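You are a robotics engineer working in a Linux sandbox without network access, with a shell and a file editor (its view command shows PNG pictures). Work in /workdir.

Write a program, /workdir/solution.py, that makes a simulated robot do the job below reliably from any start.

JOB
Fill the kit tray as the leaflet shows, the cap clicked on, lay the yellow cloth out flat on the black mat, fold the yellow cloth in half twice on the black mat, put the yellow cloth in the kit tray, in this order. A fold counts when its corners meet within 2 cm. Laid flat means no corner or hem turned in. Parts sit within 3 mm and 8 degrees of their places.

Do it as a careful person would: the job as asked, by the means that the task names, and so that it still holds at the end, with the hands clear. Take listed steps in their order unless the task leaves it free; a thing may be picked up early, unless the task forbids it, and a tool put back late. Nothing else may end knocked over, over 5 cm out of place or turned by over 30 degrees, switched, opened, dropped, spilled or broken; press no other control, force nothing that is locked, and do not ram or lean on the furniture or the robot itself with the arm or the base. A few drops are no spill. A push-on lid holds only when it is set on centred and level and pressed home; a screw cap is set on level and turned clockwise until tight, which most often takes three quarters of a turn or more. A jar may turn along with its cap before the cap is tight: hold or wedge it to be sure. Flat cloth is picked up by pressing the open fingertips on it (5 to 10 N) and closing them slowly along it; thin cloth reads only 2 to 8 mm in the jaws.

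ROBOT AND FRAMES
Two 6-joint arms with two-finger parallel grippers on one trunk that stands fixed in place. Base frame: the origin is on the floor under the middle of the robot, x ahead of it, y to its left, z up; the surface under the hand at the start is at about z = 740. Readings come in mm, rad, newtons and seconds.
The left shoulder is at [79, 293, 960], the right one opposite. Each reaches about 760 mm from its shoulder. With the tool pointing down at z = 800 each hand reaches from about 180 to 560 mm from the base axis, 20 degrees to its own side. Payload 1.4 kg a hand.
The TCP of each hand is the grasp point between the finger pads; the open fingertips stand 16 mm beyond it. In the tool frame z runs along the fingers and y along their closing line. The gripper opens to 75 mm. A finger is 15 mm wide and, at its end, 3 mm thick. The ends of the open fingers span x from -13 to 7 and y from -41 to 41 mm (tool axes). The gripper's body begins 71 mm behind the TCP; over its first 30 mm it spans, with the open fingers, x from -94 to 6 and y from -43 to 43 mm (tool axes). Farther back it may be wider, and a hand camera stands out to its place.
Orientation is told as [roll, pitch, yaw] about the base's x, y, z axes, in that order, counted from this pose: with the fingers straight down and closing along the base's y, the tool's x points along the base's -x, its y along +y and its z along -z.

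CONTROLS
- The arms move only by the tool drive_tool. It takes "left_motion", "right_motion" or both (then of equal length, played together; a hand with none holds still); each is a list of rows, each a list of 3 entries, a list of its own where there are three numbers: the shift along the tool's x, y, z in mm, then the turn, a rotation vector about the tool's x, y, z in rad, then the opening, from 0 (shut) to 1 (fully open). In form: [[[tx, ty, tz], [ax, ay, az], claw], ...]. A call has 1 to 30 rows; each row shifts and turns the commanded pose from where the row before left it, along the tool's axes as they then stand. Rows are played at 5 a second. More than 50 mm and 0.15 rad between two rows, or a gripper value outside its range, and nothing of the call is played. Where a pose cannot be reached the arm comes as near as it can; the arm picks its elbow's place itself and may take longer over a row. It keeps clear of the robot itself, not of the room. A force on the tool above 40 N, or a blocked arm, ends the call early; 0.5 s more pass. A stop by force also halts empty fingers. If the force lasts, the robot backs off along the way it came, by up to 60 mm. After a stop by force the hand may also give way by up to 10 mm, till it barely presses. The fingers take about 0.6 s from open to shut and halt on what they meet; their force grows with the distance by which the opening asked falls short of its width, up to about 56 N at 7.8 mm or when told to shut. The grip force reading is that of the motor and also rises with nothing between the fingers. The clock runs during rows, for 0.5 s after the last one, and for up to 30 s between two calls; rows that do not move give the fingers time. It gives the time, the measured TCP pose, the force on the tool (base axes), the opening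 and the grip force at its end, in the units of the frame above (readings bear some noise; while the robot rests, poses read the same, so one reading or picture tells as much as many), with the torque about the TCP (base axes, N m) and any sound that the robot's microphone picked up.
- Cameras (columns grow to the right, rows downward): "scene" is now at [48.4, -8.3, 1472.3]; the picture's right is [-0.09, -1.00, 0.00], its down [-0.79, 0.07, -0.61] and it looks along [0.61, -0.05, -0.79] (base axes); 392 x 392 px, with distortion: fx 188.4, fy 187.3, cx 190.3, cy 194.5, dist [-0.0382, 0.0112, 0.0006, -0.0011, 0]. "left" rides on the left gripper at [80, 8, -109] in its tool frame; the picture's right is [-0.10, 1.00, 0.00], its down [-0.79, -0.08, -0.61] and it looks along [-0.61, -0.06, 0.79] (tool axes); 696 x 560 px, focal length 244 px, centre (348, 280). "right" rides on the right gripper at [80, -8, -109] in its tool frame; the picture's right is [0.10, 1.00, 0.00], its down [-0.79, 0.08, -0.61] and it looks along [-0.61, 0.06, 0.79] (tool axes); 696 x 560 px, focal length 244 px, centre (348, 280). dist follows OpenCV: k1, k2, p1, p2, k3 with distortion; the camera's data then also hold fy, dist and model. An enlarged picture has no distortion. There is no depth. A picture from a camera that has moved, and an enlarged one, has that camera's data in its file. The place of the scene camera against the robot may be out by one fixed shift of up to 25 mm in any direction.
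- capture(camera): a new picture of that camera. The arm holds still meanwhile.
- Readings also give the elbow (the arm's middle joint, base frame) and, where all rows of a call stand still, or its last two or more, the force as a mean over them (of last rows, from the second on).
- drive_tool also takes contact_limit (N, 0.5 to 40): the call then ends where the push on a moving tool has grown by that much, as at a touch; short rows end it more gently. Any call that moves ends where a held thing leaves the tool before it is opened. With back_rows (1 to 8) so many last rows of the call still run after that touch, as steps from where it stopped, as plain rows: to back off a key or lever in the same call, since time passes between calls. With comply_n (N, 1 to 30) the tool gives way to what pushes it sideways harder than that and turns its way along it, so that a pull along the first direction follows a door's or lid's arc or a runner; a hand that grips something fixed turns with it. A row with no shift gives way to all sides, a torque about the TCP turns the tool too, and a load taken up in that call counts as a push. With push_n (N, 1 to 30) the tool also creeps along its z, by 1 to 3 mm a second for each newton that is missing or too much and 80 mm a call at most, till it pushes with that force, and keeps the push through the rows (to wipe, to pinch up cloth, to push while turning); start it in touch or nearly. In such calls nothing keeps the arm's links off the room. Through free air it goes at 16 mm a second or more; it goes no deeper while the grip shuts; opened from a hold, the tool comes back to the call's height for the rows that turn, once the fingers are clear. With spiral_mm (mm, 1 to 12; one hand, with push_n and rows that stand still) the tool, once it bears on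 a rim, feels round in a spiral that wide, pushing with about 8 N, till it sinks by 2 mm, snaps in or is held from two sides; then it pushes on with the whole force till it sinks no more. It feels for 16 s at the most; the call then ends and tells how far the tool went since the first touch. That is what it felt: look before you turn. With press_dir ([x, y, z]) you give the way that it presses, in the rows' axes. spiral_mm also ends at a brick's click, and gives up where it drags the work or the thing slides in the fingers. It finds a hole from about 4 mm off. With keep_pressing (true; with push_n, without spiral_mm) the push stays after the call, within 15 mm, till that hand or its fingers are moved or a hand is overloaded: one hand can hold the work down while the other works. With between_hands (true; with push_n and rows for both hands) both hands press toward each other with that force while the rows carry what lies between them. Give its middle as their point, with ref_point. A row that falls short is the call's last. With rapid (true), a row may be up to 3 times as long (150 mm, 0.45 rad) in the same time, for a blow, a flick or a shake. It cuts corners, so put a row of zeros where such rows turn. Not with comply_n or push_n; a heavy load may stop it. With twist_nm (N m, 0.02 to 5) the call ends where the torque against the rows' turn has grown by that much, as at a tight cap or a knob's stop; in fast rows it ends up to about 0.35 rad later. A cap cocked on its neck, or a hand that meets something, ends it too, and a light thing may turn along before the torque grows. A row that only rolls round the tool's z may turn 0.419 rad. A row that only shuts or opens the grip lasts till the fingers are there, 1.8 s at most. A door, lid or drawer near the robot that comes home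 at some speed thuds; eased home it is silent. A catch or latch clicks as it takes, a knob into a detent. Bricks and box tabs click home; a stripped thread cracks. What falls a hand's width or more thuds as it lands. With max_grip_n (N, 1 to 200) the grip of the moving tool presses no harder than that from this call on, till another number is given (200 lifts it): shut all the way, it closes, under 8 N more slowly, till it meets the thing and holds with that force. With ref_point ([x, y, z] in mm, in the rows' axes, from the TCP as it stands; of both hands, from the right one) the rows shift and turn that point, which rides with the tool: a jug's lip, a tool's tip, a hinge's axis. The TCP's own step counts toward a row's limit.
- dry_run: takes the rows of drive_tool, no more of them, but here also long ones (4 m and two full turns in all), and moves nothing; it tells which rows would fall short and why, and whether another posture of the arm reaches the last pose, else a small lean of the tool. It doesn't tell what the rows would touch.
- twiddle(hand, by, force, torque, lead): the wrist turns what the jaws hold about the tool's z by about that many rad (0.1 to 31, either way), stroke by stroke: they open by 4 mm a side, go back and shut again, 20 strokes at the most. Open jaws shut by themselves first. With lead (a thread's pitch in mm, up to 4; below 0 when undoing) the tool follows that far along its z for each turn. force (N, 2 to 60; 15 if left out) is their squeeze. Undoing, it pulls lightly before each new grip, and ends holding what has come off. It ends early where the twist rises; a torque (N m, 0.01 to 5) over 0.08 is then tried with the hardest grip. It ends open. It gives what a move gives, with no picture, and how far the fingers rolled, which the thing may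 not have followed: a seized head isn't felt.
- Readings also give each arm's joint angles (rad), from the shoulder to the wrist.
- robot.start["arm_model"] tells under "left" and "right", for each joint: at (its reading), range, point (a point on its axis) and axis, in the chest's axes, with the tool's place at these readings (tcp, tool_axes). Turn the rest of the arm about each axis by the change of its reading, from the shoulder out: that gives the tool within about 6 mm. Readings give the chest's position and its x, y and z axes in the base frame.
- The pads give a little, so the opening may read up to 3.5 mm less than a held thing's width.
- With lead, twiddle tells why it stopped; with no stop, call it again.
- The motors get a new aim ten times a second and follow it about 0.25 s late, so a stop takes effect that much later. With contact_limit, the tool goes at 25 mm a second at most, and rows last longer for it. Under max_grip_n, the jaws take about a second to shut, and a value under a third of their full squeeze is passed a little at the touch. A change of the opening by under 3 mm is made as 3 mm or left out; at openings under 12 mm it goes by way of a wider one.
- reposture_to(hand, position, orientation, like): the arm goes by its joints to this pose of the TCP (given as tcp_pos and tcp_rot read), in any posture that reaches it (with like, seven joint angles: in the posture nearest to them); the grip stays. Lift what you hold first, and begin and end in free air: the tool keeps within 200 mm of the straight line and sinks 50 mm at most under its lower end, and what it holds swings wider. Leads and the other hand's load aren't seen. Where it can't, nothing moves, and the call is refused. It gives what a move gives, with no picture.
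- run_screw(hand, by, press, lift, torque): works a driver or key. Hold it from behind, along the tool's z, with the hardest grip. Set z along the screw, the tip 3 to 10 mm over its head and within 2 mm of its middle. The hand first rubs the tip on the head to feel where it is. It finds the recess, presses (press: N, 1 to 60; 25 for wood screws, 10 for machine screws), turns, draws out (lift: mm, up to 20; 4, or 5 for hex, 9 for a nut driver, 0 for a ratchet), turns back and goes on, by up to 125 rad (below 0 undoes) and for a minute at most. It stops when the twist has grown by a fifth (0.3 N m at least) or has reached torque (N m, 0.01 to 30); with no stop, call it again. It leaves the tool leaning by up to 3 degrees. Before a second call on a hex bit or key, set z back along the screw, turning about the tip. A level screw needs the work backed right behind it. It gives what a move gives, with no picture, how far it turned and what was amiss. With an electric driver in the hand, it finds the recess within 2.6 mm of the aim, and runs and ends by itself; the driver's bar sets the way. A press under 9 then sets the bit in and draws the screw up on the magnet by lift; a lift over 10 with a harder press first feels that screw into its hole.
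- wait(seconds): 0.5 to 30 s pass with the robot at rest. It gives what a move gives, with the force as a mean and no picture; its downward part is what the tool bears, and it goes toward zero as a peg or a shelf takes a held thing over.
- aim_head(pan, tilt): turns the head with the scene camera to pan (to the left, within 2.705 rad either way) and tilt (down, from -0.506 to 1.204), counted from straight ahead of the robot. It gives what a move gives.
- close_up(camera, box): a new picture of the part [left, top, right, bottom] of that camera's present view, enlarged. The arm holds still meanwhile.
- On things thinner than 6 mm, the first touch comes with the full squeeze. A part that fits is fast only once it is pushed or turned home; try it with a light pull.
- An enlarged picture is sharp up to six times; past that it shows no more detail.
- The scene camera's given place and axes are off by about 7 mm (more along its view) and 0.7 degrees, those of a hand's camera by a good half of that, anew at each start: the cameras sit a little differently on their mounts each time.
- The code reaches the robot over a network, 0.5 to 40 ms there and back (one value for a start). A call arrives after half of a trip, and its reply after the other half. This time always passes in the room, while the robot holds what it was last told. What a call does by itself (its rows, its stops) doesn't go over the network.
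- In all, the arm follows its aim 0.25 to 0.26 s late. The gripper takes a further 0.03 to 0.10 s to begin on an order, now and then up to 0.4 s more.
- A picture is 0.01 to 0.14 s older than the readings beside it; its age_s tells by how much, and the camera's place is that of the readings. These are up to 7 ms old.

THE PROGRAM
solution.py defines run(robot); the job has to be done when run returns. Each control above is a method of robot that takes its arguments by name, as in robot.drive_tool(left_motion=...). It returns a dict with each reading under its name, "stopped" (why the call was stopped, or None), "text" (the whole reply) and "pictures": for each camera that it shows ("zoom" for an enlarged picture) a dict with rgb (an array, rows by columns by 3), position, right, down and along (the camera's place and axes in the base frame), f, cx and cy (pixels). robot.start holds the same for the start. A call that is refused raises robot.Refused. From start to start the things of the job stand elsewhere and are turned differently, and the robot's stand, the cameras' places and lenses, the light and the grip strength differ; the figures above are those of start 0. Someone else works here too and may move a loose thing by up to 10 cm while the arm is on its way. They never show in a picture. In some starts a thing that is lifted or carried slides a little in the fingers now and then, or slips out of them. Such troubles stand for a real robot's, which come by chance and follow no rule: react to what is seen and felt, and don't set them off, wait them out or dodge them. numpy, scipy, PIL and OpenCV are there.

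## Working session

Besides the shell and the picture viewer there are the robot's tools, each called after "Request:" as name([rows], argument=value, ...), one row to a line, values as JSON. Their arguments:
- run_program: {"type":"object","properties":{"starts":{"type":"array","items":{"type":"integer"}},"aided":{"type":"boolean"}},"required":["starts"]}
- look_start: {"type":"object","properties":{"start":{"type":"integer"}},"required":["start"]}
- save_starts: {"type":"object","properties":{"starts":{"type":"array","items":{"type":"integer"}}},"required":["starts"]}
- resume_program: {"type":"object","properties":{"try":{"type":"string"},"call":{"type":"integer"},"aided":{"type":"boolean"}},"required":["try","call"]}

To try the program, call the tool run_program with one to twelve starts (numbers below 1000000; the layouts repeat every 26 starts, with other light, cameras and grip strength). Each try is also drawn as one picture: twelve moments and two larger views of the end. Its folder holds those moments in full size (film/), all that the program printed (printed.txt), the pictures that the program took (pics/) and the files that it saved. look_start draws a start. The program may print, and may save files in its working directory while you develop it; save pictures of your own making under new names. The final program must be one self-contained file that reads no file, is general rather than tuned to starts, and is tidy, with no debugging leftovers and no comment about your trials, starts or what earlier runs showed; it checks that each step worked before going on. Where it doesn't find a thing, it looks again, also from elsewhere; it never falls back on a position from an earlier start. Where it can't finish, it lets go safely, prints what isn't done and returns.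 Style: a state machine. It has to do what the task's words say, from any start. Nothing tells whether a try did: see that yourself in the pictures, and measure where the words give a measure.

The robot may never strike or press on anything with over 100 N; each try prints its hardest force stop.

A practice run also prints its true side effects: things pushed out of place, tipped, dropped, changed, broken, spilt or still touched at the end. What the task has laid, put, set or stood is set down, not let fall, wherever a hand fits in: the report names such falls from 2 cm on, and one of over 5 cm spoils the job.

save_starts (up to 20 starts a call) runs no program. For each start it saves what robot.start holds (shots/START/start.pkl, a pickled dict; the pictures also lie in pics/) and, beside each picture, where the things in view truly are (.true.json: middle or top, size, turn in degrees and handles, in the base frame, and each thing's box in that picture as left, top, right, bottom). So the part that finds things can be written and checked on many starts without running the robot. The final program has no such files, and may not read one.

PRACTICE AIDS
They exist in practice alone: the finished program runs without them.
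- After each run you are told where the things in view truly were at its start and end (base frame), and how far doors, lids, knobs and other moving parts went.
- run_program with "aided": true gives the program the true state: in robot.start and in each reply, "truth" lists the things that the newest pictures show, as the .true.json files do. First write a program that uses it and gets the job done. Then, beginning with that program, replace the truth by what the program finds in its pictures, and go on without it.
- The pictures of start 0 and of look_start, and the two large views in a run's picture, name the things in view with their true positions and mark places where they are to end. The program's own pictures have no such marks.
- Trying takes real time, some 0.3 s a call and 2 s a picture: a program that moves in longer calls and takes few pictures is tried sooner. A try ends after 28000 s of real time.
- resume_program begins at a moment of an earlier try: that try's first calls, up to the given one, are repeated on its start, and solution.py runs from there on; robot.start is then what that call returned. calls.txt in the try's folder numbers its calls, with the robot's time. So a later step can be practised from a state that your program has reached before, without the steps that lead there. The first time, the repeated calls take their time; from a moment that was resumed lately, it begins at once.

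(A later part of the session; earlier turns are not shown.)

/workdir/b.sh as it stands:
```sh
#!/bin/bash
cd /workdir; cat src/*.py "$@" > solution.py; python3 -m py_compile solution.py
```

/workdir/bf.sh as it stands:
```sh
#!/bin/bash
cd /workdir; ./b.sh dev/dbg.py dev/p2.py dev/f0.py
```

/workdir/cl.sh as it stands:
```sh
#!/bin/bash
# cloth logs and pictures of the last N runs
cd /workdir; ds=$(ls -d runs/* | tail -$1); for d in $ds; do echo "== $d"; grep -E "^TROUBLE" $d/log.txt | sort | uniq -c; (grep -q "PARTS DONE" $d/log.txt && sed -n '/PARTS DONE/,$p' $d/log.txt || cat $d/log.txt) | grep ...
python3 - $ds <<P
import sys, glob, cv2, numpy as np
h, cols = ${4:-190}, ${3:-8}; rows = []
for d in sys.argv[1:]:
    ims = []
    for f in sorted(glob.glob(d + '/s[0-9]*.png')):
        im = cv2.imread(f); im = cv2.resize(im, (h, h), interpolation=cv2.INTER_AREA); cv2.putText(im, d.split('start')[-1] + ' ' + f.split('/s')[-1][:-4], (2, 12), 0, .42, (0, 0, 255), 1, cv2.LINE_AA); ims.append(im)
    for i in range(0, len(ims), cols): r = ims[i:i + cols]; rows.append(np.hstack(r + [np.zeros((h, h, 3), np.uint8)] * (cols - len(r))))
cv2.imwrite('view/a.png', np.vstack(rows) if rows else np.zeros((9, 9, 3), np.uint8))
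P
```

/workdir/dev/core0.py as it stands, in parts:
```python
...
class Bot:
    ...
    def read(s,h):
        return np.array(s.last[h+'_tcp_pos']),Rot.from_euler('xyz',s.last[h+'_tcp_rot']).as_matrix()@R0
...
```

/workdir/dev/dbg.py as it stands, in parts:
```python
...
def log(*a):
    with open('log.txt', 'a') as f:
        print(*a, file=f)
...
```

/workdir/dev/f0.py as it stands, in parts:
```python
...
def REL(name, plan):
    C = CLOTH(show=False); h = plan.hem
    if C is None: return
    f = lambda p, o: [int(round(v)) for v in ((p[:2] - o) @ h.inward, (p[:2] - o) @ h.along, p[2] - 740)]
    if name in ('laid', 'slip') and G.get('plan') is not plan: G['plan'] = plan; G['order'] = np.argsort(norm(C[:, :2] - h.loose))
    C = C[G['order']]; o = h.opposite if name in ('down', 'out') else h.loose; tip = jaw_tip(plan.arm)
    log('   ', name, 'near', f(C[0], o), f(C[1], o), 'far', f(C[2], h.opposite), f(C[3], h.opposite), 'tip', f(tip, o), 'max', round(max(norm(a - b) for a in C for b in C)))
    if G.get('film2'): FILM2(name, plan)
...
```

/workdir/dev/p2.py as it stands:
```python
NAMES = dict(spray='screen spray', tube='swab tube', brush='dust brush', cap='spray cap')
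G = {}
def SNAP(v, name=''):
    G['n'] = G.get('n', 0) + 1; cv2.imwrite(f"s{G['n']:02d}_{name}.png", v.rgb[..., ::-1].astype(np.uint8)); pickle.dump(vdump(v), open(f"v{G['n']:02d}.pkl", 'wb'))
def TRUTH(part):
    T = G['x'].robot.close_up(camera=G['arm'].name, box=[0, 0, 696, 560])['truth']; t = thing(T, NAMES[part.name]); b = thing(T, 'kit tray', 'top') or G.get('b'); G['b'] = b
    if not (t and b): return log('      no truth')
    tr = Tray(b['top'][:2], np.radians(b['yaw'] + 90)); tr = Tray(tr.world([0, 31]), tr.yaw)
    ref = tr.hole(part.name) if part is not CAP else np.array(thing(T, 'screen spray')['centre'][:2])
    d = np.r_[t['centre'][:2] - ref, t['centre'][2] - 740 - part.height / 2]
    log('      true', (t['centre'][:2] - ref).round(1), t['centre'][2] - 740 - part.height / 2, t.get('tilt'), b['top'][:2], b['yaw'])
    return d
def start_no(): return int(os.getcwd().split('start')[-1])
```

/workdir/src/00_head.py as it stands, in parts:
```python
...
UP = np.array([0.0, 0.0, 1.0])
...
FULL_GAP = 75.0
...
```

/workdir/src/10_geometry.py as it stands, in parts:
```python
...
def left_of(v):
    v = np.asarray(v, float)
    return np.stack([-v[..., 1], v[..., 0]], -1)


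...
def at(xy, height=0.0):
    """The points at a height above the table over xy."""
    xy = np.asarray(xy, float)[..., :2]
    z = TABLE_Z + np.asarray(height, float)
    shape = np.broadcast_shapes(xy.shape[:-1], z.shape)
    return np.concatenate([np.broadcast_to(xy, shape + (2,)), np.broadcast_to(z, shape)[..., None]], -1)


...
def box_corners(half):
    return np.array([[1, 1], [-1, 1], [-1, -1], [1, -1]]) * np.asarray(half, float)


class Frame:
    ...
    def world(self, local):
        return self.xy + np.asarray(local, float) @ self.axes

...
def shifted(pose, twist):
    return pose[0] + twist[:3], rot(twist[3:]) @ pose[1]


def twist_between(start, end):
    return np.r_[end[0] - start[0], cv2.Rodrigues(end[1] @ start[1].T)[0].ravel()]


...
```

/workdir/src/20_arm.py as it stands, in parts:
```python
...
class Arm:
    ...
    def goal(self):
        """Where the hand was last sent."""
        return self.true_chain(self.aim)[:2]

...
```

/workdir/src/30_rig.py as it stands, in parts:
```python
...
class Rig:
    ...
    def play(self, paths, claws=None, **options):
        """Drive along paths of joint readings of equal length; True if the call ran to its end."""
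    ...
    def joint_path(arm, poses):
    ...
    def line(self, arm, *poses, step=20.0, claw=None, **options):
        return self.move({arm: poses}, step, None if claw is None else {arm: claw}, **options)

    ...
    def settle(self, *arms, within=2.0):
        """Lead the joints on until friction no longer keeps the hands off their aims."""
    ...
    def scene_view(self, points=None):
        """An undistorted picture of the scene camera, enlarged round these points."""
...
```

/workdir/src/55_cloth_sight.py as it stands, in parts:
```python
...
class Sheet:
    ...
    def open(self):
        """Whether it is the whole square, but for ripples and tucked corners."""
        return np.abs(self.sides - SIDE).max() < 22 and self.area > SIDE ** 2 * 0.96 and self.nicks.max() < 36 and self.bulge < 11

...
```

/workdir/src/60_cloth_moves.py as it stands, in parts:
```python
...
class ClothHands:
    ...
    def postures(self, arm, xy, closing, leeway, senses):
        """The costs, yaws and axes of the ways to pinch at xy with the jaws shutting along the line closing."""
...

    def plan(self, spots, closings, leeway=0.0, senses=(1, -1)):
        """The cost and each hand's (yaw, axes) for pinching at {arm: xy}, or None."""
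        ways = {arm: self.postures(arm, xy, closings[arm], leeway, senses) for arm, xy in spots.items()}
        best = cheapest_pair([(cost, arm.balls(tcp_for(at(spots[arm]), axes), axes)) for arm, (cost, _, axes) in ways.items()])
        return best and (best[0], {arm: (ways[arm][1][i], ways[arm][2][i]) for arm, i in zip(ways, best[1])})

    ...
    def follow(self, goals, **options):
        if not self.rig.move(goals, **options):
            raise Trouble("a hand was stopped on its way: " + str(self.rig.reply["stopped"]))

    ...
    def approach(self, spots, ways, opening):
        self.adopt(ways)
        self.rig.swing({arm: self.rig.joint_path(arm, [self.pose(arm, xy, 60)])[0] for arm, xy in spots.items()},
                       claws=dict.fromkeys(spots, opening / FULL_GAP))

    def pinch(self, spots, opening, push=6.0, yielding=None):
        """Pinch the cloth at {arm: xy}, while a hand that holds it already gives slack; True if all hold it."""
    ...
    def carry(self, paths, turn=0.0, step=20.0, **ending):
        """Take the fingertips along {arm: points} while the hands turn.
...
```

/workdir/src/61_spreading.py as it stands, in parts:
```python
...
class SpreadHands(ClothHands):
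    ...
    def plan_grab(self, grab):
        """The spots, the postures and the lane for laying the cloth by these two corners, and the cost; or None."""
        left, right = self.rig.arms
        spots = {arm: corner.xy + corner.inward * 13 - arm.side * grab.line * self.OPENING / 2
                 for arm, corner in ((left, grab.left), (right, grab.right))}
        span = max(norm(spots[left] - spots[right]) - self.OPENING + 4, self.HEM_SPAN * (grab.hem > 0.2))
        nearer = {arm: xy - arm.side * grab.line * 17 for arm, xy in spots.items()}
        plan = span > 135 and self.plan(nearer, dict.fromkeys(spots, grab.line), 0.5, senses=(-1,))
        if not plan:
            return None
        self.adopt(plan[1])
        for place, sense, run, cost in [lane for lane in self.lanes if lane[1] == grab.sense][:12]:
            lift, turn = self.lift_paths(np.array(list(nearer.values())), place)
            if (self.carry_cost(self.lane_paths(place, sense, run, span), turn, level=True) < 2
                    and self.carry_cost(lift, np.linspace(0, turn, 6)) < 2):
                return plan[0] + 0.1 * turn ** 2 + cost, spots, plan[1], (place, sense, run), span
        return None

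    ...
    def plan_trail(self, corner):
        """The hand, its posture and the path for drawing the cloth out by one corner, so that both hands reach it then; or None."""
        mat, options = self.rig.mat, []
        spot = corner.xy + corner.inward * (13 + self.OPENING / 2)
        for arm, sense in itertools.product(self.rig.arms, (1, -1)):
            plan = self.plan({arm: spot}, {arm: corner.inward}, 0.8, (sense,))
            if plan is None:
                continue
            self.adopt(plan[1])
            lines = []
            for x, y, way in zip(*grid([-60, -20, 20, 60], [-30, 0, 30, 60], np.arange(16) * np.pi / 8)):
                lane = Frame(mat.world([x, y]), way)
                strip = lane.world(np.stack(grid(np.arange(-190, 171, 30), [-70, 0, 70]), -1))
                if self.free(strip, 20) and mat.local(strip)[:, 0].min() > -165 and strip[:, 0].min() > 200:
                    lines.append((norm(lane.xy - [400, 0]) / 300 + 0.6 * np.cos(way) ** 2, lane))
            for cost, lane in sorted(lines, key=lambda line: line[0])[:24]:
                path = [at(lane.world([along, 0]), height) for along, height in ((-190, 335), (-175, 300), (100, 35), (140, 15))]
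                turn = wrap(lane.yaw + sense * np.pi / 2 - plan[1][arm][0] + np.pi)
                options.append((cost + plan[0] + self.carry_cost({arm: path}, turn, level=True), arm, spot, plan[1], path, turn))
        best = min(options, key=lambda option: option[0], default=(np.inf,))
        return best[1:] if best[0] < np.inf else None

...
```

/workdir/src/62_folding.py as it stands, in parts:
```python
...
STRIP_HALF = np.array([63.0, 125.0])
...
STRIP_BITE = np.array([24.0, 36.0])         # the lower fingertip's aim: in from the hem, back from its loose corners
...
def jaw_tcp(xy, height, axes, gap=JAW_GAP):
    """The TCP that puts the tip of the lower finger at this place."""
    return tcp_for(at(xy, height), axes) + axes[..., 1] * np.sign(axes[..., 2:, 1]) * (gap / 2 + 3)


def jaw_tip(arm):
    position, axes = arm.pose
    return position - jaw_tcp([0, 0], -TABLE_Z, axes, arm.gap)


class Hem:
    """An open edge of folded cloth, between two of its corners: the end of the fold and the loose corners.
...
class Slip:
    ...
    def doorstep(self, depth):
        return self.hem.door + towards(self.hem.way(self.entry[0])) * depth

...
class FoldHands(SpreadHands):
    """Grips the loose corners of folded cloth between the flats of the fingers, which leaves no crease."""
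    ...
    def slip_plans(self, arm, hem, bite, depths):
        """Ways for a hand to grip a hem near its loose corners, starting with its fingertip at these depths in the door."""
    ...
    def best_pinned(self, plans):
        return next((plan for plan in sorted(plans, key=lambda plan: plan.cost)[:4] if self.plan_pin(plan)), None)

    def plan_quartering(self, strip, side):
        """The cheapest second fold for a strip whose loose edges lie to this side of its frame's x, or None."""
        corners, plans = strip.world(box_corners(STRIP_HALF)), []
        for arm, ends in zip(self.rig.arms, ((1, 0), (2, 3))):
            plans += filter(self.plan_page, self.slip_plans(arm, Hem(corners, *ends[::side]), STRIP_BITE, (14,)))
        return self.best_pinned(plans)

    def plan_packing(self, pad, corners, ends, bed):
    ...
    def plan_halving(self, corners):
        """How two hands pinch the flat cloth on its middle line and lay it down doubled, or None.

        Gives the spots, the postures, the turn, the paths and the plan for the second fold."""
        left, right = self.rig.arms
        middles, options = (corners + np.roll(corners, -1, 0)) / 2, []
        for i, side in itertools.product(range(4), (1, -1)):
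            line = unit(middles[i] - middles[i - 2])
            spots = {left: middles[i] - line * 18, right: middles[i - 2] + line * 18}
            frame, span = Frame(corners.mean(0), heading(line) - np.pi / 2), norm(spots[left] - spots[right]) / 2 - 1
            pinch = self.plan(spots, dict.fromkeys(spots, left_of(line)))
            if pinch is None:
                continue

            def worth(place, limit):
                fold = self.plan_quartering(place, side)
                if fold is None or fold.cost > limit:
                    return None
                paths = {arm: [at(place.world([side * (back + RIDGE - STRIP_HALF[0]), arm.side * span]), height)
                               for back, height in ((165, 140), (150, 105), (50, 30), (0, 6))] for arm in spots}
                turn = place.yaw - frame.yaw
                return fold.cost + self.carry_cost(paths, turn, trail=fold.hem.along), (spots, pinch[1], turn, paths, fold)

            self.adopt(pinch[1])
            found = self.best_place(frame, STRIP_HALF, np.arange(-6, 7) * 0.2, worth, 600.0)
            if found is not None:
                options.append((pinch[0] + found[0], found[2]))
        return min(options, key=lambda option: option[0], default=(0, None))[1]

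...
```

View /workdir/view/a.png

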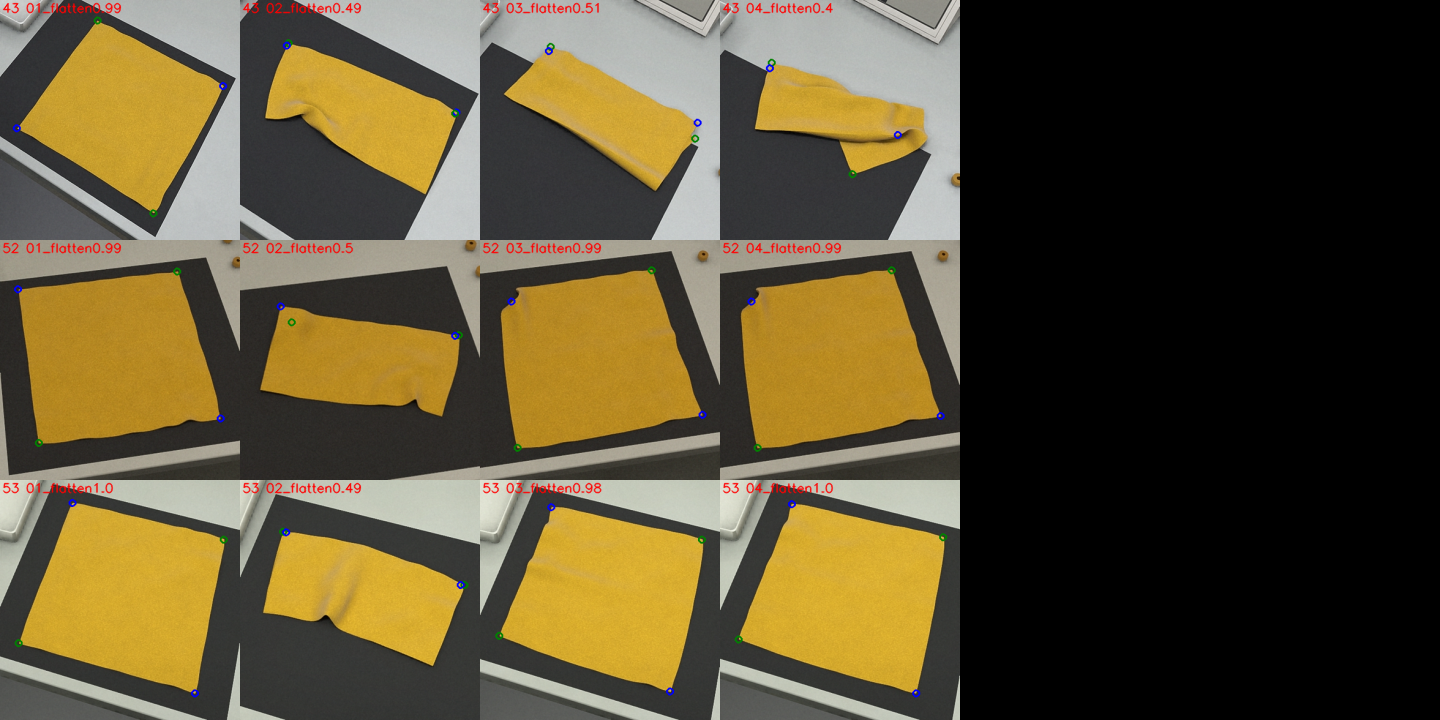

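```bash
cd /workdir && echo "max=1, film2=1" > dev/params.txt; ./bf.sh; cat src/30_rig.py | sed -n 1,260p
```

```text
# ---------------------------------------------------------------- both arms and the cameras

class Rig:
    """Moves the arms to true poses and takes pictures whose camera poses are true."""

    def __init__(self, robot):
        self.robot = robot
        self.arms = [Arm(name, robot.start) for name in HANDS]
        self.left, self.right = self.arms
        self.reply, self.snaps = robot.start, 0
        self.mat = None
        self.scene = robot.start["pictures"]["scene"]
        self.scene_error = np.zeros(6)
        self.obstacles = {}
        self.variety, self.chance = 0.0, np.random.default_rng(0)

    def varied(self, costs):
        """Costs with some chance in them after a failure, so that the next attempt goes another way."""
        return costs + self.variety * self.chance.random(np.shape(costs))

    def other(self, arm):
        return self.right if arm is self.left else self.left

    def heard(self, reply):
        self.reply = reply
        self.snaps += "snap" in reply["text"] or "click" in reply["text"]
        for arm in self.arms:
            arm.update(reply)
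        return reply

    def play(self, paths, claws=None, **options):
        """Drive along paths of joint readings of equal length; True if the call ran to its end."""
        count = len(next(iter(paths.values())))
        for first in range(0, count, 30):
            motions = {}
            for arm, path in paths.items():
                claw = np.broadcast_to((claws or {}).get(arm, arm.claw), count)
                motions[arm.name + "_motion"] = [arm.row_to(*row) for row in list(zip(path, claw))[first:first + 30]]
            reply = self.heard(self.robot.drive_tool(**motions, **options))
            short = "out of reach" in reply["text"]
            if reply["stopped"] or short or "push_n" in options or "comply_n" in options:
                for arm in paths:
                    arm.rest_here()
            if short:
                self.sync(*paths)
            if reply["stopped"] or short:
                return False
        return True

    def sync(self, *arms):
        """In free air, give the robot an absolute aim so that its commanded pose is known again."""
        for arm in arms:
            if arm.in_step:
                continue
            position, axes = arm.chain(arm.aim)[:2]
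            angles = Rotation.from_matrix(axes @ TOOL_DOWN).as_euler("xyz")
            like = np.zeros(7)
            like[arm.joints] = arm.aim
            try:
                self.heard(self.robot.reposture_to(hand=arm.name, position=position.tolist(),
                                                   orientation=angles.tolist(), like=like.tolist()))
            except self.robot.Refused:
                continue
            arm.command, arm.lead, arm.in_step = (position, axes), np.zeros(6), not self.reply["stopped"]

    @staticmethod
    def joint_path(arm, poses):
        path = []
        for pose in poses:
            q = arm.reach(pose, -0.02)
            if q is None:
                raise Trouble(f"the {arm.name} hand cannot reach {np.round(pose[0])}")
            path.append(q)
        return path

    def move(self, goals, step=20.0, claws=None, **options):
        """Move hands in straight lines through their lists of poses, in step with each other."""
        poses = {arm: [] for arm in goals}
        starts = {arm: arm.goal for arm in goals}
        for ends in zip(*goals.values()):
            twists = {arm: twist_between(starts[arm], end) for arm, end in zip(goals, ends)}
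            count = max(max(norm(t[:3]) / step, norm(t[3:]) / min(0.105, step / 150)) for t in twists.values())
            count = max(int(np.ceil(count)), 1)
            for arm, end in zip(goals, ends):
                poses[arm] += [shifted(starts[arm], twists[arm] * (i + 1) / count) for i in range(count)]
                starts[arm] = end
        return self.play({arm: self.joint_path(arm, poses[arm]) for arm in goals}, claws, **options)

    def line(self, arm, *poses, step=20.0, claw=None, **options):
        return self.move({arm: poses}, step, None if claw is None else {arm: claw}, **options)

    def shift(self, arm, offset, **options):
        position, axes = arm.goal
        return self.line(arm, (position + offset, axes), **options)

    def grip(self, claws, rows=4, **options):
        return self.play({arm: [arm.aim] * rows for arm in claws}, claws, **options)

    def settle(self, *arms, within=2.0):
        """Lead the joints on until friction no longer keeps the hands off their aims."""
        for _ in range(4):
            off = [arm for arm in arms if norm(arm.pose[0] - arm.goal[0]) > within]
            for arm in off:
                arm.lead = arm.lead + np.clip(arm.aim - arm.q, -0.02, 0.02)
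            if not off or not self.play({arm: [arm.aim] for arm in off}):
                return

    def swing_path(self, arm, start, end, step):
        """A path by the joints that sinks no lower than the line between its ends."""
        heights = [arm.true_chain(q)[0][2] for q in (start, end)]
        for count in itertools.count(1):
            path = [start + (end - start) * i / count for i in range(count + 1)]
            poses = [arm.chain(q)[:2] for q in path]
            twists = np.array([twist_between(a, b) for a, b in zip(poses, poses[1:])])
            if norm(twists[:, :3]).max() < step and norm(twists[:, 3:]).max() < 0.105:
                break
        for i in range(1, count):
            position, axes = arm.true_chain(path[i])[:2]
            lack = heights[0] + (heights[1] - heights[0]) * i / count - position[2]
            raised = arm.reach((position + UP * lack, axes), -0.02) if lack > 0 else None
            path[i] = path[i] if raised is None else raised
        return path[1:]

    @staticmethod
    def raised(arm, q, rise):
        """Joint readings with the hand higher by rise, and drawn in as far as that takes."""
        position, axes = arm.true_chain(q)[:2]
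        inward = np.r_[unit(arm.base - position[:2]), 0]
        lifted = (arm.reach((position + UP * rise + inward * pull, axes), 0.0) for pull in np.arange(0, 2 * rise, 15))
        return next((found for found in lifted if found is not None), q)

    def route(self, arm, end, step, gap):
        """A path by the joints on which the hand and its load keep clear of what stands about."""
        best = (-np.inf, None)
        for first, last in sorted(itertools.product((0, 50, 100, 160), repeat=2), key=sum):
            stops = [arm.aim, self.raised(arm, arm.aim, first), self.raised(arm, end, last), end]
            path = [q for a, b in zip(stops, stops[1:]) if a is not b for q in self.swing_path(arm, a, b, step)] or [end]
            dense = np.linspace([arm.aim] + path[:-1], path, 4).swapaxes(0, 1).reshape(-1, 6)
            positions, axes = map(np.array, zip(*(arm.true_chain(q)[:2] for q in dense)))
            gaps = self.clearance(positions, axes, gap=gap, load=arm.load)
            from_ends = [gaps[i] - 4 + 0.15 * norm(positions - positions[i]) for i in (0, -1)]
            spare = (gaps - np.minimum(np.min(from_ends, 0), 22)).min()
            if spare > best[0]:
                best = (spare, path)
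            if spare >= 0:
                break
        return best[1]

    def in_turns(self, left, right):
        """The two arms' paths, with pauses where they would come too near each other; None if there is no way."""
        balls = [[arm.balls(*arm.true_chain(q)[:2]) for q in path] for arm, path in zip(self.arms, (left, right))]
        gaps = np.array([[ball_gap(a, b) for b in balls[1]] for a in balls[0]])
        least = min(20.0, gaps[0, 0] - 3, gaps[-1, -1] - 3)
        ways = {(0, 0): []}
        for i, j in zip(*np.nonzero(gaps >= least)):
            before = [ways[cell] for cell in ((i - 1, j), (i, j - 1), (i - 1, j - 1)) if cell in ways]
            if before:
                ways[i, j] = min(before, key=len) + [(i, j)]
        way = ways.get((len(left) - 1, len(right) - 1))
        return way and {self.left: [left[i] for i, _ in way], self.right: [right[j] for _, j in way]}

    def swing(self, goals, step=34.0, claws=None):
        """Take hands through free air to joint readings."""
        self.sync(*goals)
        gaps = {arm: max(arm.gap, (claws or {}).get(arm, 0) * FULL_GAP) for arm in goals}
        paths = self.in_turns(*[[arm.aim] + (self.route(arm, goals[arm], step, gaps[arm]) if arm in goals else [])
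                                for arm in self.arms])
        if paths is None:
            raise Trouble("the arms are in each other's way")
        if not self.play({arm: paths[arm] for arm in goals}, claws):
            raise Trouble("an arm was stopped on its way: " + str(self.reply["stopped"]))
        for arm in goals:
            lag = np.clip(arm.aim - arm.q, -0.01, 0.01) * arm.lead / arm.friction
            arm.friction = np.clip(arm.friction + 0.15 * lag * arm.in_step, 0.001, 0.03)

    def park(self, *arms):
        """Swing the arms out to their sides, high above the bench."""
        for _ in range(4):
            try:
                return self.swing(dict.fromkeys(arms, np.array([-1.15, -0.1, 1.8, 1.35, 1.57, 0.0])))
            except Trouble:
                for arm in arms:
                    self.edge_away(arm)
        raise Trouble("the arms do not get clear of the work")

    def edge_away(self, arm):
        """Take a hand a short way to where it has more room."""
        (position, axes), other = arm.goal, self.other(arm)
        positions = position + 30 * np.stack(grid([-1, 0, 1], [-1, 0, 1], [0, 1]), -1)
        turns = np.tile(axes, (len(positions), 1, 1))
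        gaps = ball_gap(arm.balls(positions, turns), other.balls(*other.goal)), self.clearance(positions, turns, gap=arm.gap)
        room = np.minimum(gaps, 60).sum(0) - 1000 * (arm.rough_joints(positions, turns)[1] < 0.05)
        self.line(arm, (positions[room.argmax()], axes), step=10)

    def clearance(self, positions, axes, ignore=(), skim=0.0, gap=None, load=()):
        """For any number of hand poses, how far the hand keeps from the bench, the trunk and what stands about.

        The bench counts as lower by skim. The fingertips count only if their gap is given."""
        hand = np.vstack([Arm.HAND if gap is None else Arm.hand_balls(gap), *load])
        centres = positions[..., None, :] + hand[:, :3] @ np.swapaxes(axes, -1, -2)
        beam = self.shelf().max(0)
        gaps = [centres[..., 2] - TABLE_Z + skim, norm(np.maximum(centres - beam, 0)[..., ::2]), norm(centres[..., :2]) - 90]
        gaps += [norm(centres[..., :2] - arm.base) - 75 for arm in self.arms]
        for name, (frame, half, height) in self.obstacles.items():
            if name not in ignore:
                beyond = np.concatenate([np.abs(frame.local(centres)) - half, centres[..., 2:] - TABLE_Z - height], -1)
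                gaps.append(norm(np.maximum(beyond, 0)))
        return (np.min(gaps, 0) - hand[:, 3]).min(-1)

    def allows(self, arm, positions, axes, room=0.12, clear=12.0, **options):
        positions = np.broadcast_to(positions, axes.shape[:-1])
        good = np.array(arm.rough_joints(positions, axes)[1] > room)
        good[good] = self.clearance(positions[good], axes[good], **options) > clear
        return good

    def hand_view(self, arm, box=None):
        if box is None:
            view = View(self.robot.capture(camera=arm.name)["pictures"][arm.name])
        else:
            view = View(self.robot.close_up(camera=arm.name, box=[int(v) for v in box])["pictures"]["zoom"])
        view.q = arm.joints_in(view)
        arm.place(view)
        for part in arm.fingers(arm.gap):
            view.hide(view.hand[0] + part @ view.hand[1].T, view.f * 0.012)
        return view

    def hand_zoom(self, arm, points, margin=6):
        """A picture of a hand's camera, enlarged round these points."""
        whole = arm.lens
        pixels = whole.project(points, arm.camera(arm.pose))
        size = np.array(whole.gray.shape[::-1])
        half = size / 2 * np.clip(((np.ptp(pixels, axis=0) + 2 * margin) / size).max(), 1 / 6, 1)
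        middle = np.clip((pixels.min(0) + pixels.max(0)) / 2, half, size - half)
        return self.hand_view(arm, np.rint(np.r_[middle - half, middle + half]))

    def peek(self, points):
        """A picture of these points from the hand's camera that can look down on them best, or None."""
        middle, draw, options = points.mean(0), self.chance.uniform, []
        for arm in self.arms:
            positions = at(middle[:2] + draw(-220, 220, (6000, 2)), 0) + UP * draw(110, 260, (6000, 1))
            axes = hand_axes(draw(-np.pi, np.pi, 6000), draw(0, 0.9, 6000), draw(-np.pi, np.pi, 6000))
            eyes, lenses = arm.camera((positions, axes))
            local = (points - eyes[:, None]) @ lenses
            u, v = np.moveaxis(local[..., :2] / np.maximum(local[..., 2:], 1), -1, 0)
            good = ((np.abs(u) < 1.2) & (v > -1.05) & (v < -0.05)).all(1) & (eyes[:, 0] > self.shelf(40)[:, 0].max())
            good[good] = self.allows(arm, positions[good], axes[good], 0.15, 30, gap=FULL_GAP)
            costs = norm(eyes - middle) / 300 + 2 * norm(unit(eyes - middle)[:, :2])
            options += [(costs[i], arm, (positions[i], axes[i])) for i in np.flatnonzero(good)]
        if not options:
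            return None
        _, arm, pose = min(options, key=lambda option: option[0])
        self.swing({arm: self.joint_path(arm, [pose])[0]})
        view = self.hand_view(arm)
        self.park(arm)
        return view

    def learn_from(self, arm, views, slack):
        """Fit the arm's calibration anew to the mat's edges in these pictures."""
        turns = np.vstack([np.zeros(3), np.eye(3), -np.eye(3)]) * slack
```

Request:
resume_program(try="151_start43", call=420, aided=true)

```text
start 43: the program ran to its end; ended at 667 s after 56 calls; force stops 0; side effects: none; picture: runs/162_start43/film.png
truly, at the start (base frame, mm): screen spray middle [667.0, 348.0, 784.0], turned -114.0 degrees; dust brush middle [595.0, 169.0, 776.0], turned -62.0 degrees; swab tube middle [460.0, -7.0, 773.0], turned -99.0 degrees; spray cap middle [569.0, 326.0, 753.0], turned -84.0 degrees; yellow cloth middle [308.0, 519.0, 759.0], its own corners [[339.0, 643.0, 743.0], [314.0, 533.0, 741.0], [382.0, 456.0, 741.0], [211.0, 513.0, 741.0]], 31% lying open; black mat top [372.0, 215.0, 740.0], turned -90.0 degrees; kit tray top [495.0, 504.0, 744.0], turned -90.0 degrees; keyboard unit middle [522.0, -447.0, 745.0], turned -88.0 degrees; terminal case middle [585.0, -295.0, 766.0], turned -90.0 degrees; display unit middle [612.0, -447.0, 744.0], turned -92.0 degrees; cell cradle middle [535.0, -570.0, 744.0], turned -90.0 degrees; face plate middle [585.0, -120.0, 755.0], turned -90.0 degrees; panel rest middle [585.0, -120.0, 746.0], turned -90.0 degrees; kit tray middle [495.0, 535.0, 755.0], turned -90.0 degrees; thumb nut middle [505.0, -5.0, 745.0], turned -90.0 degrees
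truly, at the end (base frame, mm): screen spray middle [549.0, 626.0, 787.0], turned -49.0 degrees; dust brush middle [489.0, 626.0, 780.0], turned -34.0 degrees; swab tube middle [434.0, 625.0, 777.0], turned 15.0 degrees; spray cap middle [549.0, 626.0, 823.0], turned -51.0 degrees; yellow cloth middle [406.0, 166.0, 743.0], its own corners [[433.0, 305.0, 742.0], [488.0, 55.0, 742.0], [486.0, 56.0, 741.0], [432.0, 303.0, 741.0]], 49% lying open; black mat top [372.0, 215.0, 740.0], turned -90.0 degrees; kit tray top [493.0, 504.0, 744.0], turned -89.0 degrees; kit tray middle [493.0, 535.0, 755.0], turned -89.0 degrees
```

```bash
cd /workdir && ./cl.sh 1 "laid|swivel|pinned|slip|down|out" 4 420
```

```text
== runs/162_start43
      1 TROUBLE the second fold did not take both layers
    laid near [-7,-5,1] [-8,-4,2] far [-6,3,1] [-3,4,2] tip [17,-116,2] max 255
    swivel near [-6,-34,1] [-8,-33,3] far [-6,3,1] [-3,4,2] tip [36,-112,4] max 258
    pinned near [-6,-35,1] [-8,-34,3] far [-7,5,1] [-5,6,2] tip [36,-113,4] max 256
   slip gap 0.0 left cost 0.12 [0.7 0.9] [0.8 0.9] floor 1.7
    slip near [-6,-33,1] [-9,-31,2] far [-7,5,1] [-5,6,2] tip [25,-36,6] max 257
```

View /workdir/view/a.png

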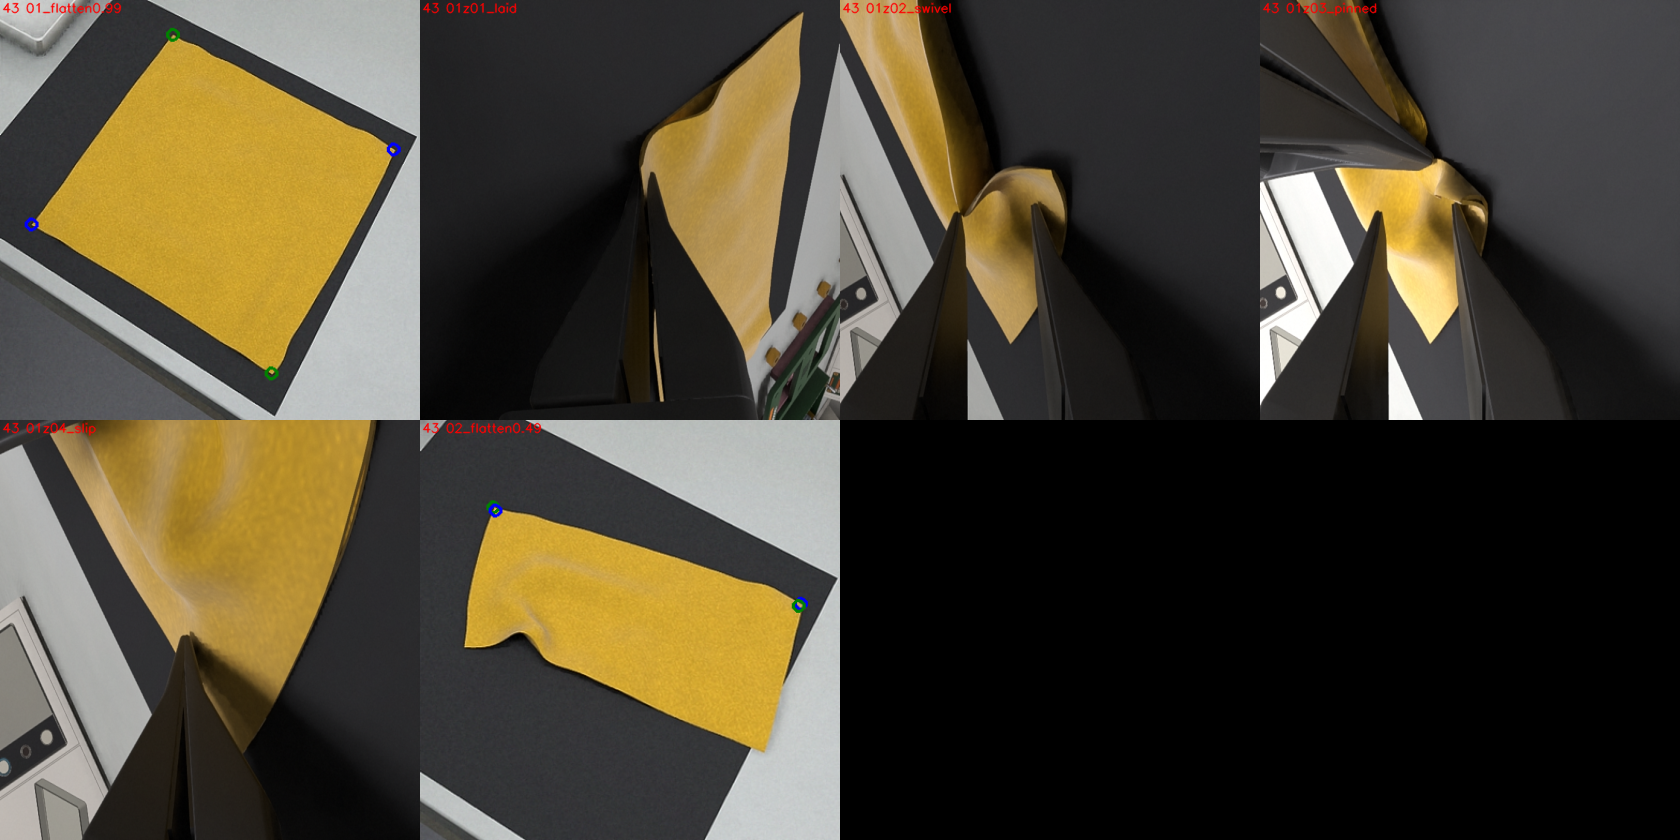

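```bash
cd /workdir && cat > dev/g1.py <<'E'
def BOTH(name, plan):
    REL(name, plan); rig = G['job'].rig
    v = rig.scene_view(np.vstack([at(jaw_tip(plan.arm)[:2] + box_corners([75, 75]), h) for h in (0, 40)])); G['k'] += 1
    cv2.imwrite(f"s{G.get('n', 0):02d}z{G['k']:02d}_{name}.png", v.rgb[..., ::-1].astype(np.uint8))
def halve(self, spots, ways, turn, paths, fold):
    rig, arm = self.rig, fold.arm
    self.approach(spots, ways, 44)
    self.pinch(spots, 44)
    self.carry({hand: [self.tip(hand) + UP * 130, path[0]] for hand, path in paths.items()}, turn)
    self.carry({hand: path[1:] for hand, path in paths.items()}, trail=fold.hem.along)
    rig.settle(*spots); BOTH('laid', fold); log('CALL', G['x'].robot.n)
    tip, axes = jaw_tip(arm), arm.goal[1]
    for gaps in (np.linspace(3, 15, 4), np.linspace(15, 28, 4)):
        rig.play({arm: rig.joint_path(arm, [(jaw_tcp(tip, 4, axes, gap), axes) for gap in gaps])}, {arm: gaps / FULL_GAP}); BOTH('open', fold)
    self.holding.discard(arm)
    start, end = arm.goal, (jaw_tcp(fold.doorstep(20), 5, fold.axes(0)), fold.axes(0)); tw = twist_between(start, end); log(tw.round(2))
    for i in (1, 2, 3):
        self.follow({arm: [shifted(start, tw * i / 3)]}, step=12); BOTH('swivel', fold)
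    raise SystemExit
FoldHands.halve = halve
E
./b.sh dev/dbg.py dev/p2.py dev/f0.py dev/g1.py; grep -n "def guard" -A14 dev/dbg.py
```

```text
41:def guard(fn):
42-    def run(robot):
43-        import traceback
44-        try: fn(robot)
45-        except Exception: log('CRASH', traceback.format_exc()[-700:])
46-    return run
```

Request:
resume_program(try="151_start43", call=420, aided=true)

```text
start 43: the program ran to its end; ended at 627 s after 44 calls; force stops 0; side effects: care cloth is still touched; picture: runs/163_start43/film.png
truly, at the start (base frame, mm): screen spray middle [667.0, 348.0, 784.0], turned -114.0 degrees; dust brush middle [595.0, 169.0, 776.0], turned -62.0 degrees; swab tube middle [460.0, -7.0, 773.0], turned -99.0 degrees; spray cap middle [569.0, 326.0, 753.0], turned -84.0 degrees; yellow cloth middle [308.0, 519.0, 759.0], its own corners [[339.0, 643.0, 743.0], [314.0, 533.0, 741.0], [382.0, 456.0, 741.0], [211.0, 513.0, 741.0]], 31% lying open; black mat top [372.0, 215.0, 740.0], turned -90.0 degrees; kit tray top [495.0, 504.0, 744.0], turned -90.0 degrees; keyboard unit middle [522.0, -447.0, 745.0], turned -88.0 degrees; terminal case middle [585.0, -295.0, 766.0], turned -90.0 degrees; display unit middle [612.0, -447.0, 744.0], turned -92.0 degrees; cell cradle middle [535.0, -570.0, 744.0], turned -90.0 degrees; face plate middle [585.0, -120.0, 755.0], turned -90.0 degrees; panel rest middle [585.0, -120.0, 746.0], turned -90.0 degrees; kit tray middle [495.0, 535.0, 755.0], turned -90.0 degrees; thumb nut middle [505.0, -5.0, 745.0], turned -90.0 degrees
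truly, at the end (base frame, mm): screen spray middle [549.0, 626.0, 787.0], turned -49.0 degrees; dust brush middle [489.0, 626.0, 780.0], turned -34.0 degrees; swab tube middle [434.0, 625.0, 777.0], turned 15.0 degrees; spray cap middle [549.0, 626.0, 823.0], turned -51.0 degrees; yellow cloth middle [410.0, 171.0, 744.0], its own corners [[440.0, 306.0, 743.0], [478.0, 52.0, 742.0], [477.0, 54.0, 741.0], [439.0, 304.0, 741.0]], 46% lying open; black mat top [372.0, 215.0, 740.0], turned -90.0 degrees; kit tray top [493.0, 504.0, 744.0], turned -89.0 degrees; thumb nut middle [505.0, -5.0, 745.0], turned -90.0 degrees; thumb nut middle [557.0, -5.0, 745.0], turned -90.0 degrees; thumb nut middle [609.0, -5.0, 745.0], turned -90.0 degrees; face plate middle [585.0, -120.0, 755.0], turned -90.0 degrees; thumb nut middle [661.0, -5.0, 745.0], turned -90.0 degrees; kit tray middle [493.0, 535.0, 755.0], turned -89.0 degrees; terminal case middle [585.0, -295.0, 766.0], turned -90.0 degrees
```

```bash
cd /workdir && rm runs/163_start43/s01_*; ./cl.sh 1 "laid|swivel|open|CALL|^\[" 4 420
```

```text
== runs/163_start43
  truth [[129,93,1],[128,-162,1],[-127,-158,1],[-129,92,1]] top 8.0 open 0.99 pairs [250,255,255,258,359,361]
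    laid near [-6,-1,3] [-6,-3,1] far [-5,2,1] [-4,3,2] tip [18,-114,3] max 252
CALL 24
    open near [-6,-1,3] [-6,-3,1] far [-5,2,1] [-4,3,2] tip [19,-113,5] max 252
    open near [-6,-1,3] [-6,-3,1] far [-5,2,1] [-4,3,2] tip [18,-112,5] max 252
[ -2.24 -22.86   0.56  -1.81   0.81   1.77]
    swivel near [-6,-1,3] [-6,-3,1] far [-5,2,1] [-4,3,2] tip [40,-112,8] max 252
    swivel near [-9,-11,3] [-9,-13,1] far [-5,2,1] [-4,3,2] tip [19,-99,5] max 256
    swivel near [-8,-35,3] [-6,-36,1] far [-6,2,1] [-4,3,2] tip [35,-113,4] max 257
```

View /workdir/view/a.png

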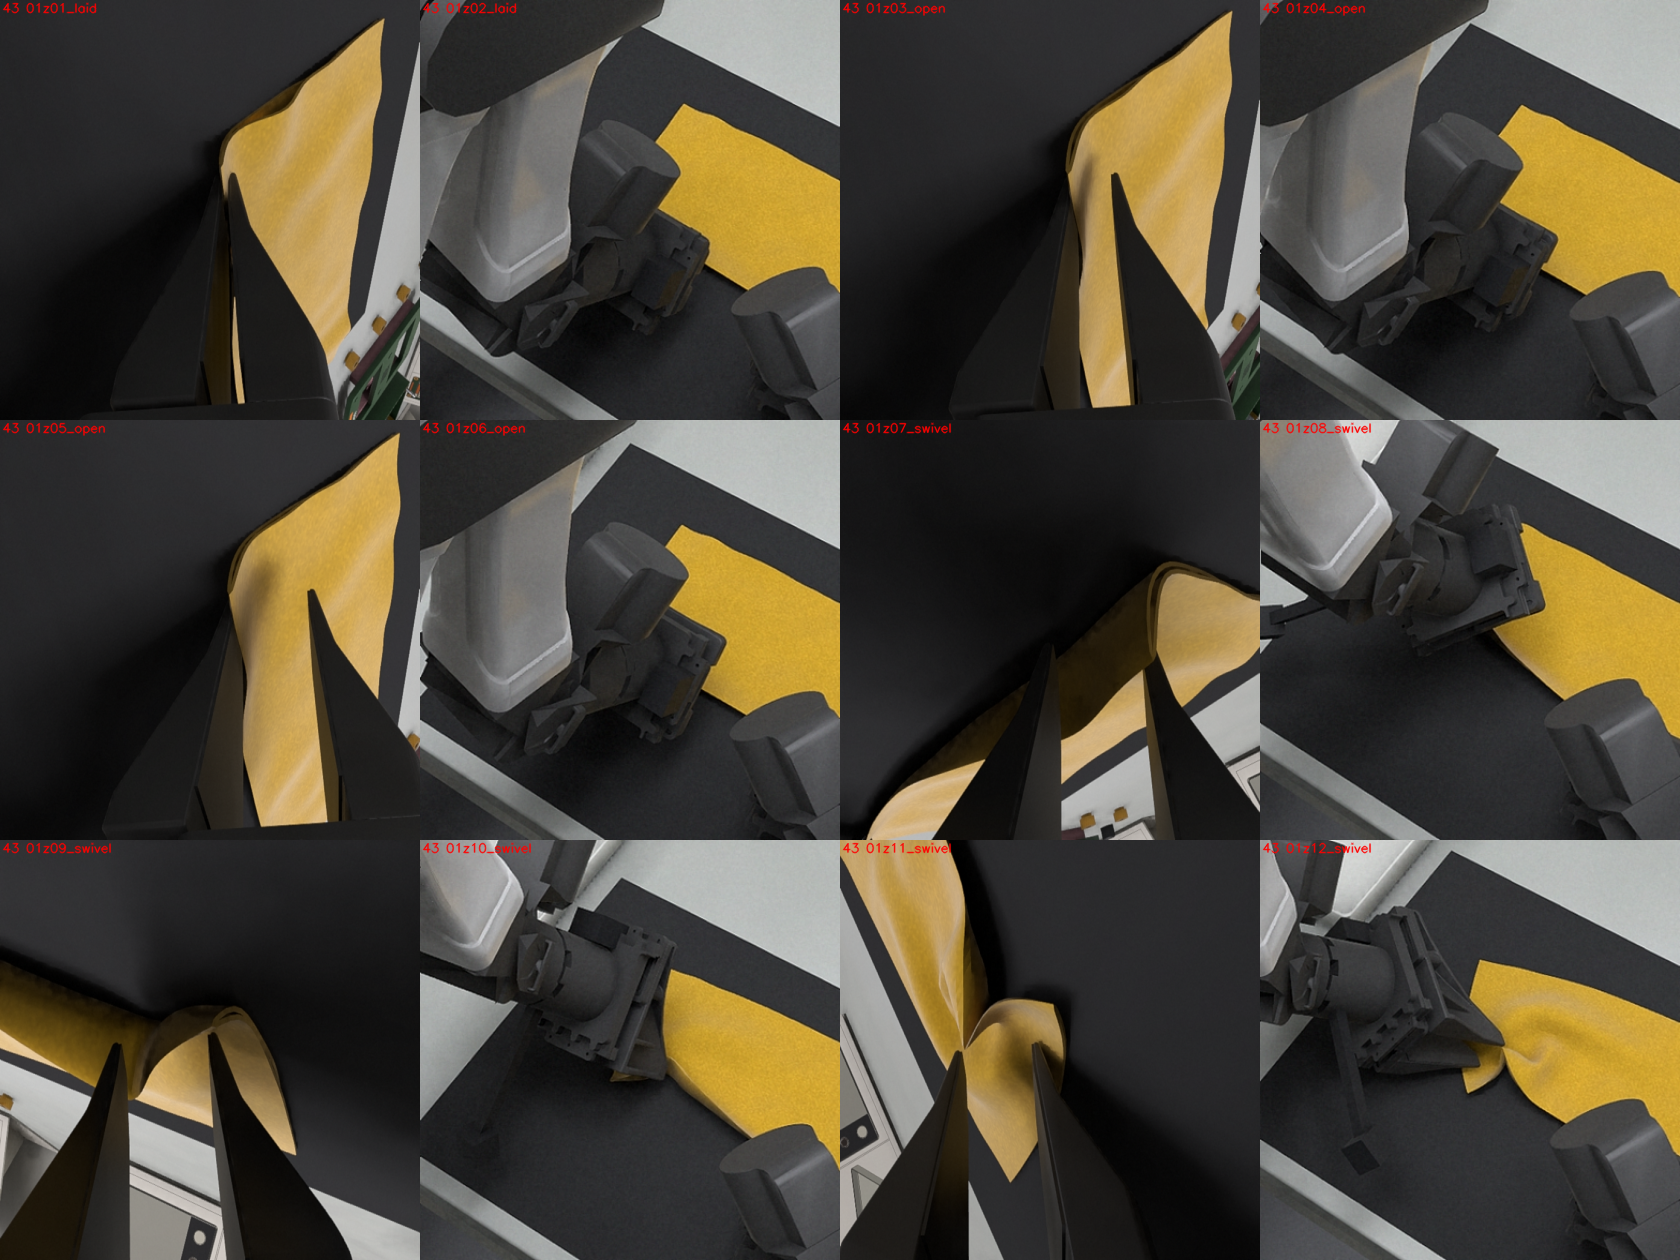

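```bash
cd /workdir && python3 - <<'E'
import re
def sub(f, a, b, n=1):
    s = open(f).read(); assert s.count(a) >= 1, (f, a); open(f, 'w').write(s.replace(a, b) if n == 0 else s.replace(a, b, n))
f = 'src/60_cloth_moves.py'
sub(f, '''    def plan(self, spots, closings, leeway=0.0, senses=(1, -1)):
        """The cost and each hand's (yaw, axes) for pinching at {arm: xy}, or None."""
        ways = {arm: self.postures(arm, xy, closings[arm], leeway, senses) for arm, xy in spots.items()}''',
'''    def plan(self, spots, closings, leeway=0.0, senses=None):
        """The cost and each hand's (yaw, axes) for pinching at {arm: xy}, or None.

        A hand that is named in senses must face to that side of its closing line."""
        ways = {arm: self.postures(arm, xy, closings[arm], leeway, [senses[arm]] if arm in (senses or ()) else [1, -1])
                for arm, xy in spots.items()}''')
f = 'src/61_spreading.py'
sub(f, "0.5, senses=(-1,))", "0.5, dict.fromkeys(spots, -1))")
sub(f, "0.8, (sense,))", "0.8, {arm: sense})")
f = 'src/62_folding.py'
sub(f, '''    def plan_quartering(self, strip, side):
        """The cheapest second fold for a strip whose loose edges lie to this side of its frame's x, or None."""
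        corners, plans = strip.world(box_corners(STRIP_HALF)), []
        for arm, ends in zip(self.rig.arms, ((1, 0), (2, 3))):
            plans += filter(self.plan_page, self.slip_plans(arm, Hem(corners, *ends[::side]), STRIP_BITE, (14,)))
        return self.best_pinned(plans)
''', '''    def plan_quartering(self, arm, strip, side):
        """A hand's cheapest second fold for a strip whose loose edges lie to this side of its frame's x, or None."""
        hem = Hem(strip.world(box_corners(STRIP_HALF)), *((1, 0) if arm is self.rig.left else (2, 3))[::side])
        return self.best_pinned(filter(self.plan_page, self.slip_plans(arm, hem, STRIP_BITE, (14,))))
''')
sub(f, "for i, side in itertools.product(range(4), (1, -1)):", "for i, side, folder in itertools.product(range(4), (1, -1), self.rig.arms):")
sub(f, "pinch = self.plan(spots, dict.fromkeys(spots, left_of(line)))", "pinch = self.plan(spots, dict.fromkeys(spots, left_of(line)), senses={folder: -folder.side})")
sub(f, "fold = self.plan_quartering(place, side)", "fold = self.plan_quartering(folder, place, side)")
E
grep -n "senses" src/*.py; cat off/fold_map.py; ./bf.sh
```

```text
src/20_arm.py:56:        senses = np.sign(turns)
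src/20_arm.py:57:        strain = np.maximum(senses * (self.aim + self.lead - self.q) + 0.0015, 0.6 * self.friction + 0.6 * np.abs(turns))
src/20_arm.py:58:        self.aim = np.where(senses, self.q + turns, self.aim)
src/20_arm.py:59:        self.lead = np.where(senses, senses * strain - turns, self.lead)
src/20_arm.py:83:        self.senses = np.sign(np.diag(wrap(nudged - self.home_angles)))
src/20_arm.py:157:        q = self.home + self.senses * wrap(angles - self.home_angles) - self.error[:6]
src/60_cloth_moves.py:49:    def postures(self, arm, xy, closing, leeway, senses):
src/60_cloth_moves.py:53:        yaws = heading(closing) + np.concatenate([offs + sense * np.pi / 2 for sense in senses])
src/60_cloth_moves.py:61:    def plan(self, spots, closings, leeway=0.0, senses=None):
src/60_cloth_moves.py:64:        A hand that is named in senses must face to that side of its closing line."""
src/60_cloth_moves.py:65:        ways = {arm: self.postures(arm, xy, closings[arm], leeway, [senses[arm]] if arm in (senses or ()) else [1, -1])
src/62_folding.py:208:            pinch = self.plan(spots, dict.fromkeys(spots, left_of(line)), senses={folder: -folder.side})
exec(open('/workdir/off/plan1.py').read().split("if __name__")[0])
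def cloth_job(n):
    job = off_job(n); B = job.bench
    for p in PARTS: B.put(p, B.seat(p))
    job.cloth = FoldHands(job.rig); return job
if __name__ == '__main__':
  for n in map(int, sys.argv[1:]):
    job = cloth_job(n); H, rig = job.cloth, job.rig; mat = rig.mat; t0 = time.time(); L = H.find_lanes(); t1 = time.time(); place = L[0][0]
    plan = H.plan_halving(place.world(box_corners([126, 126]))); t2 = time.time()
    out = [n, 'lanes', len(L), mat.local(place.xy).round(), round(place.yaw, 2), L[0][1:3], round(L[0][3], 2)]
    if plan:
        f = plan[-1]; h = f.hem; pad = Frame(h.opposite - (h.along + h.inward) * 63, heading(h.along)); ends = (0, 3)[::int(h.sense)]
        out += ['turn', round(plan[2], 1), f.arm.name, 'c', round(f.cost, 2), 'pad', mat.local(pad.xy).round(), round(pad.yaw, 2)]
        C = pad.world(box_corners(PAD_HALF)); assert norm(C[ends[1]] - h.opposite) < 1
        p = H.plan_packing(pad, C, ends, job.bench.tray.bed); s = H.plan_shove(pad, ends, job.bench.tray.bed)
        out += ['pack', p and round(p.cost, 2), 'shove', s and (round(s[0], 2), mat.local(s[1].xy).round(), round(wrap(s[1].yaw - pad.yaw), 2))]
    print(*out, 't', round(t1 - t0), round(t2 - t1), round(time.time() - t2))
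```

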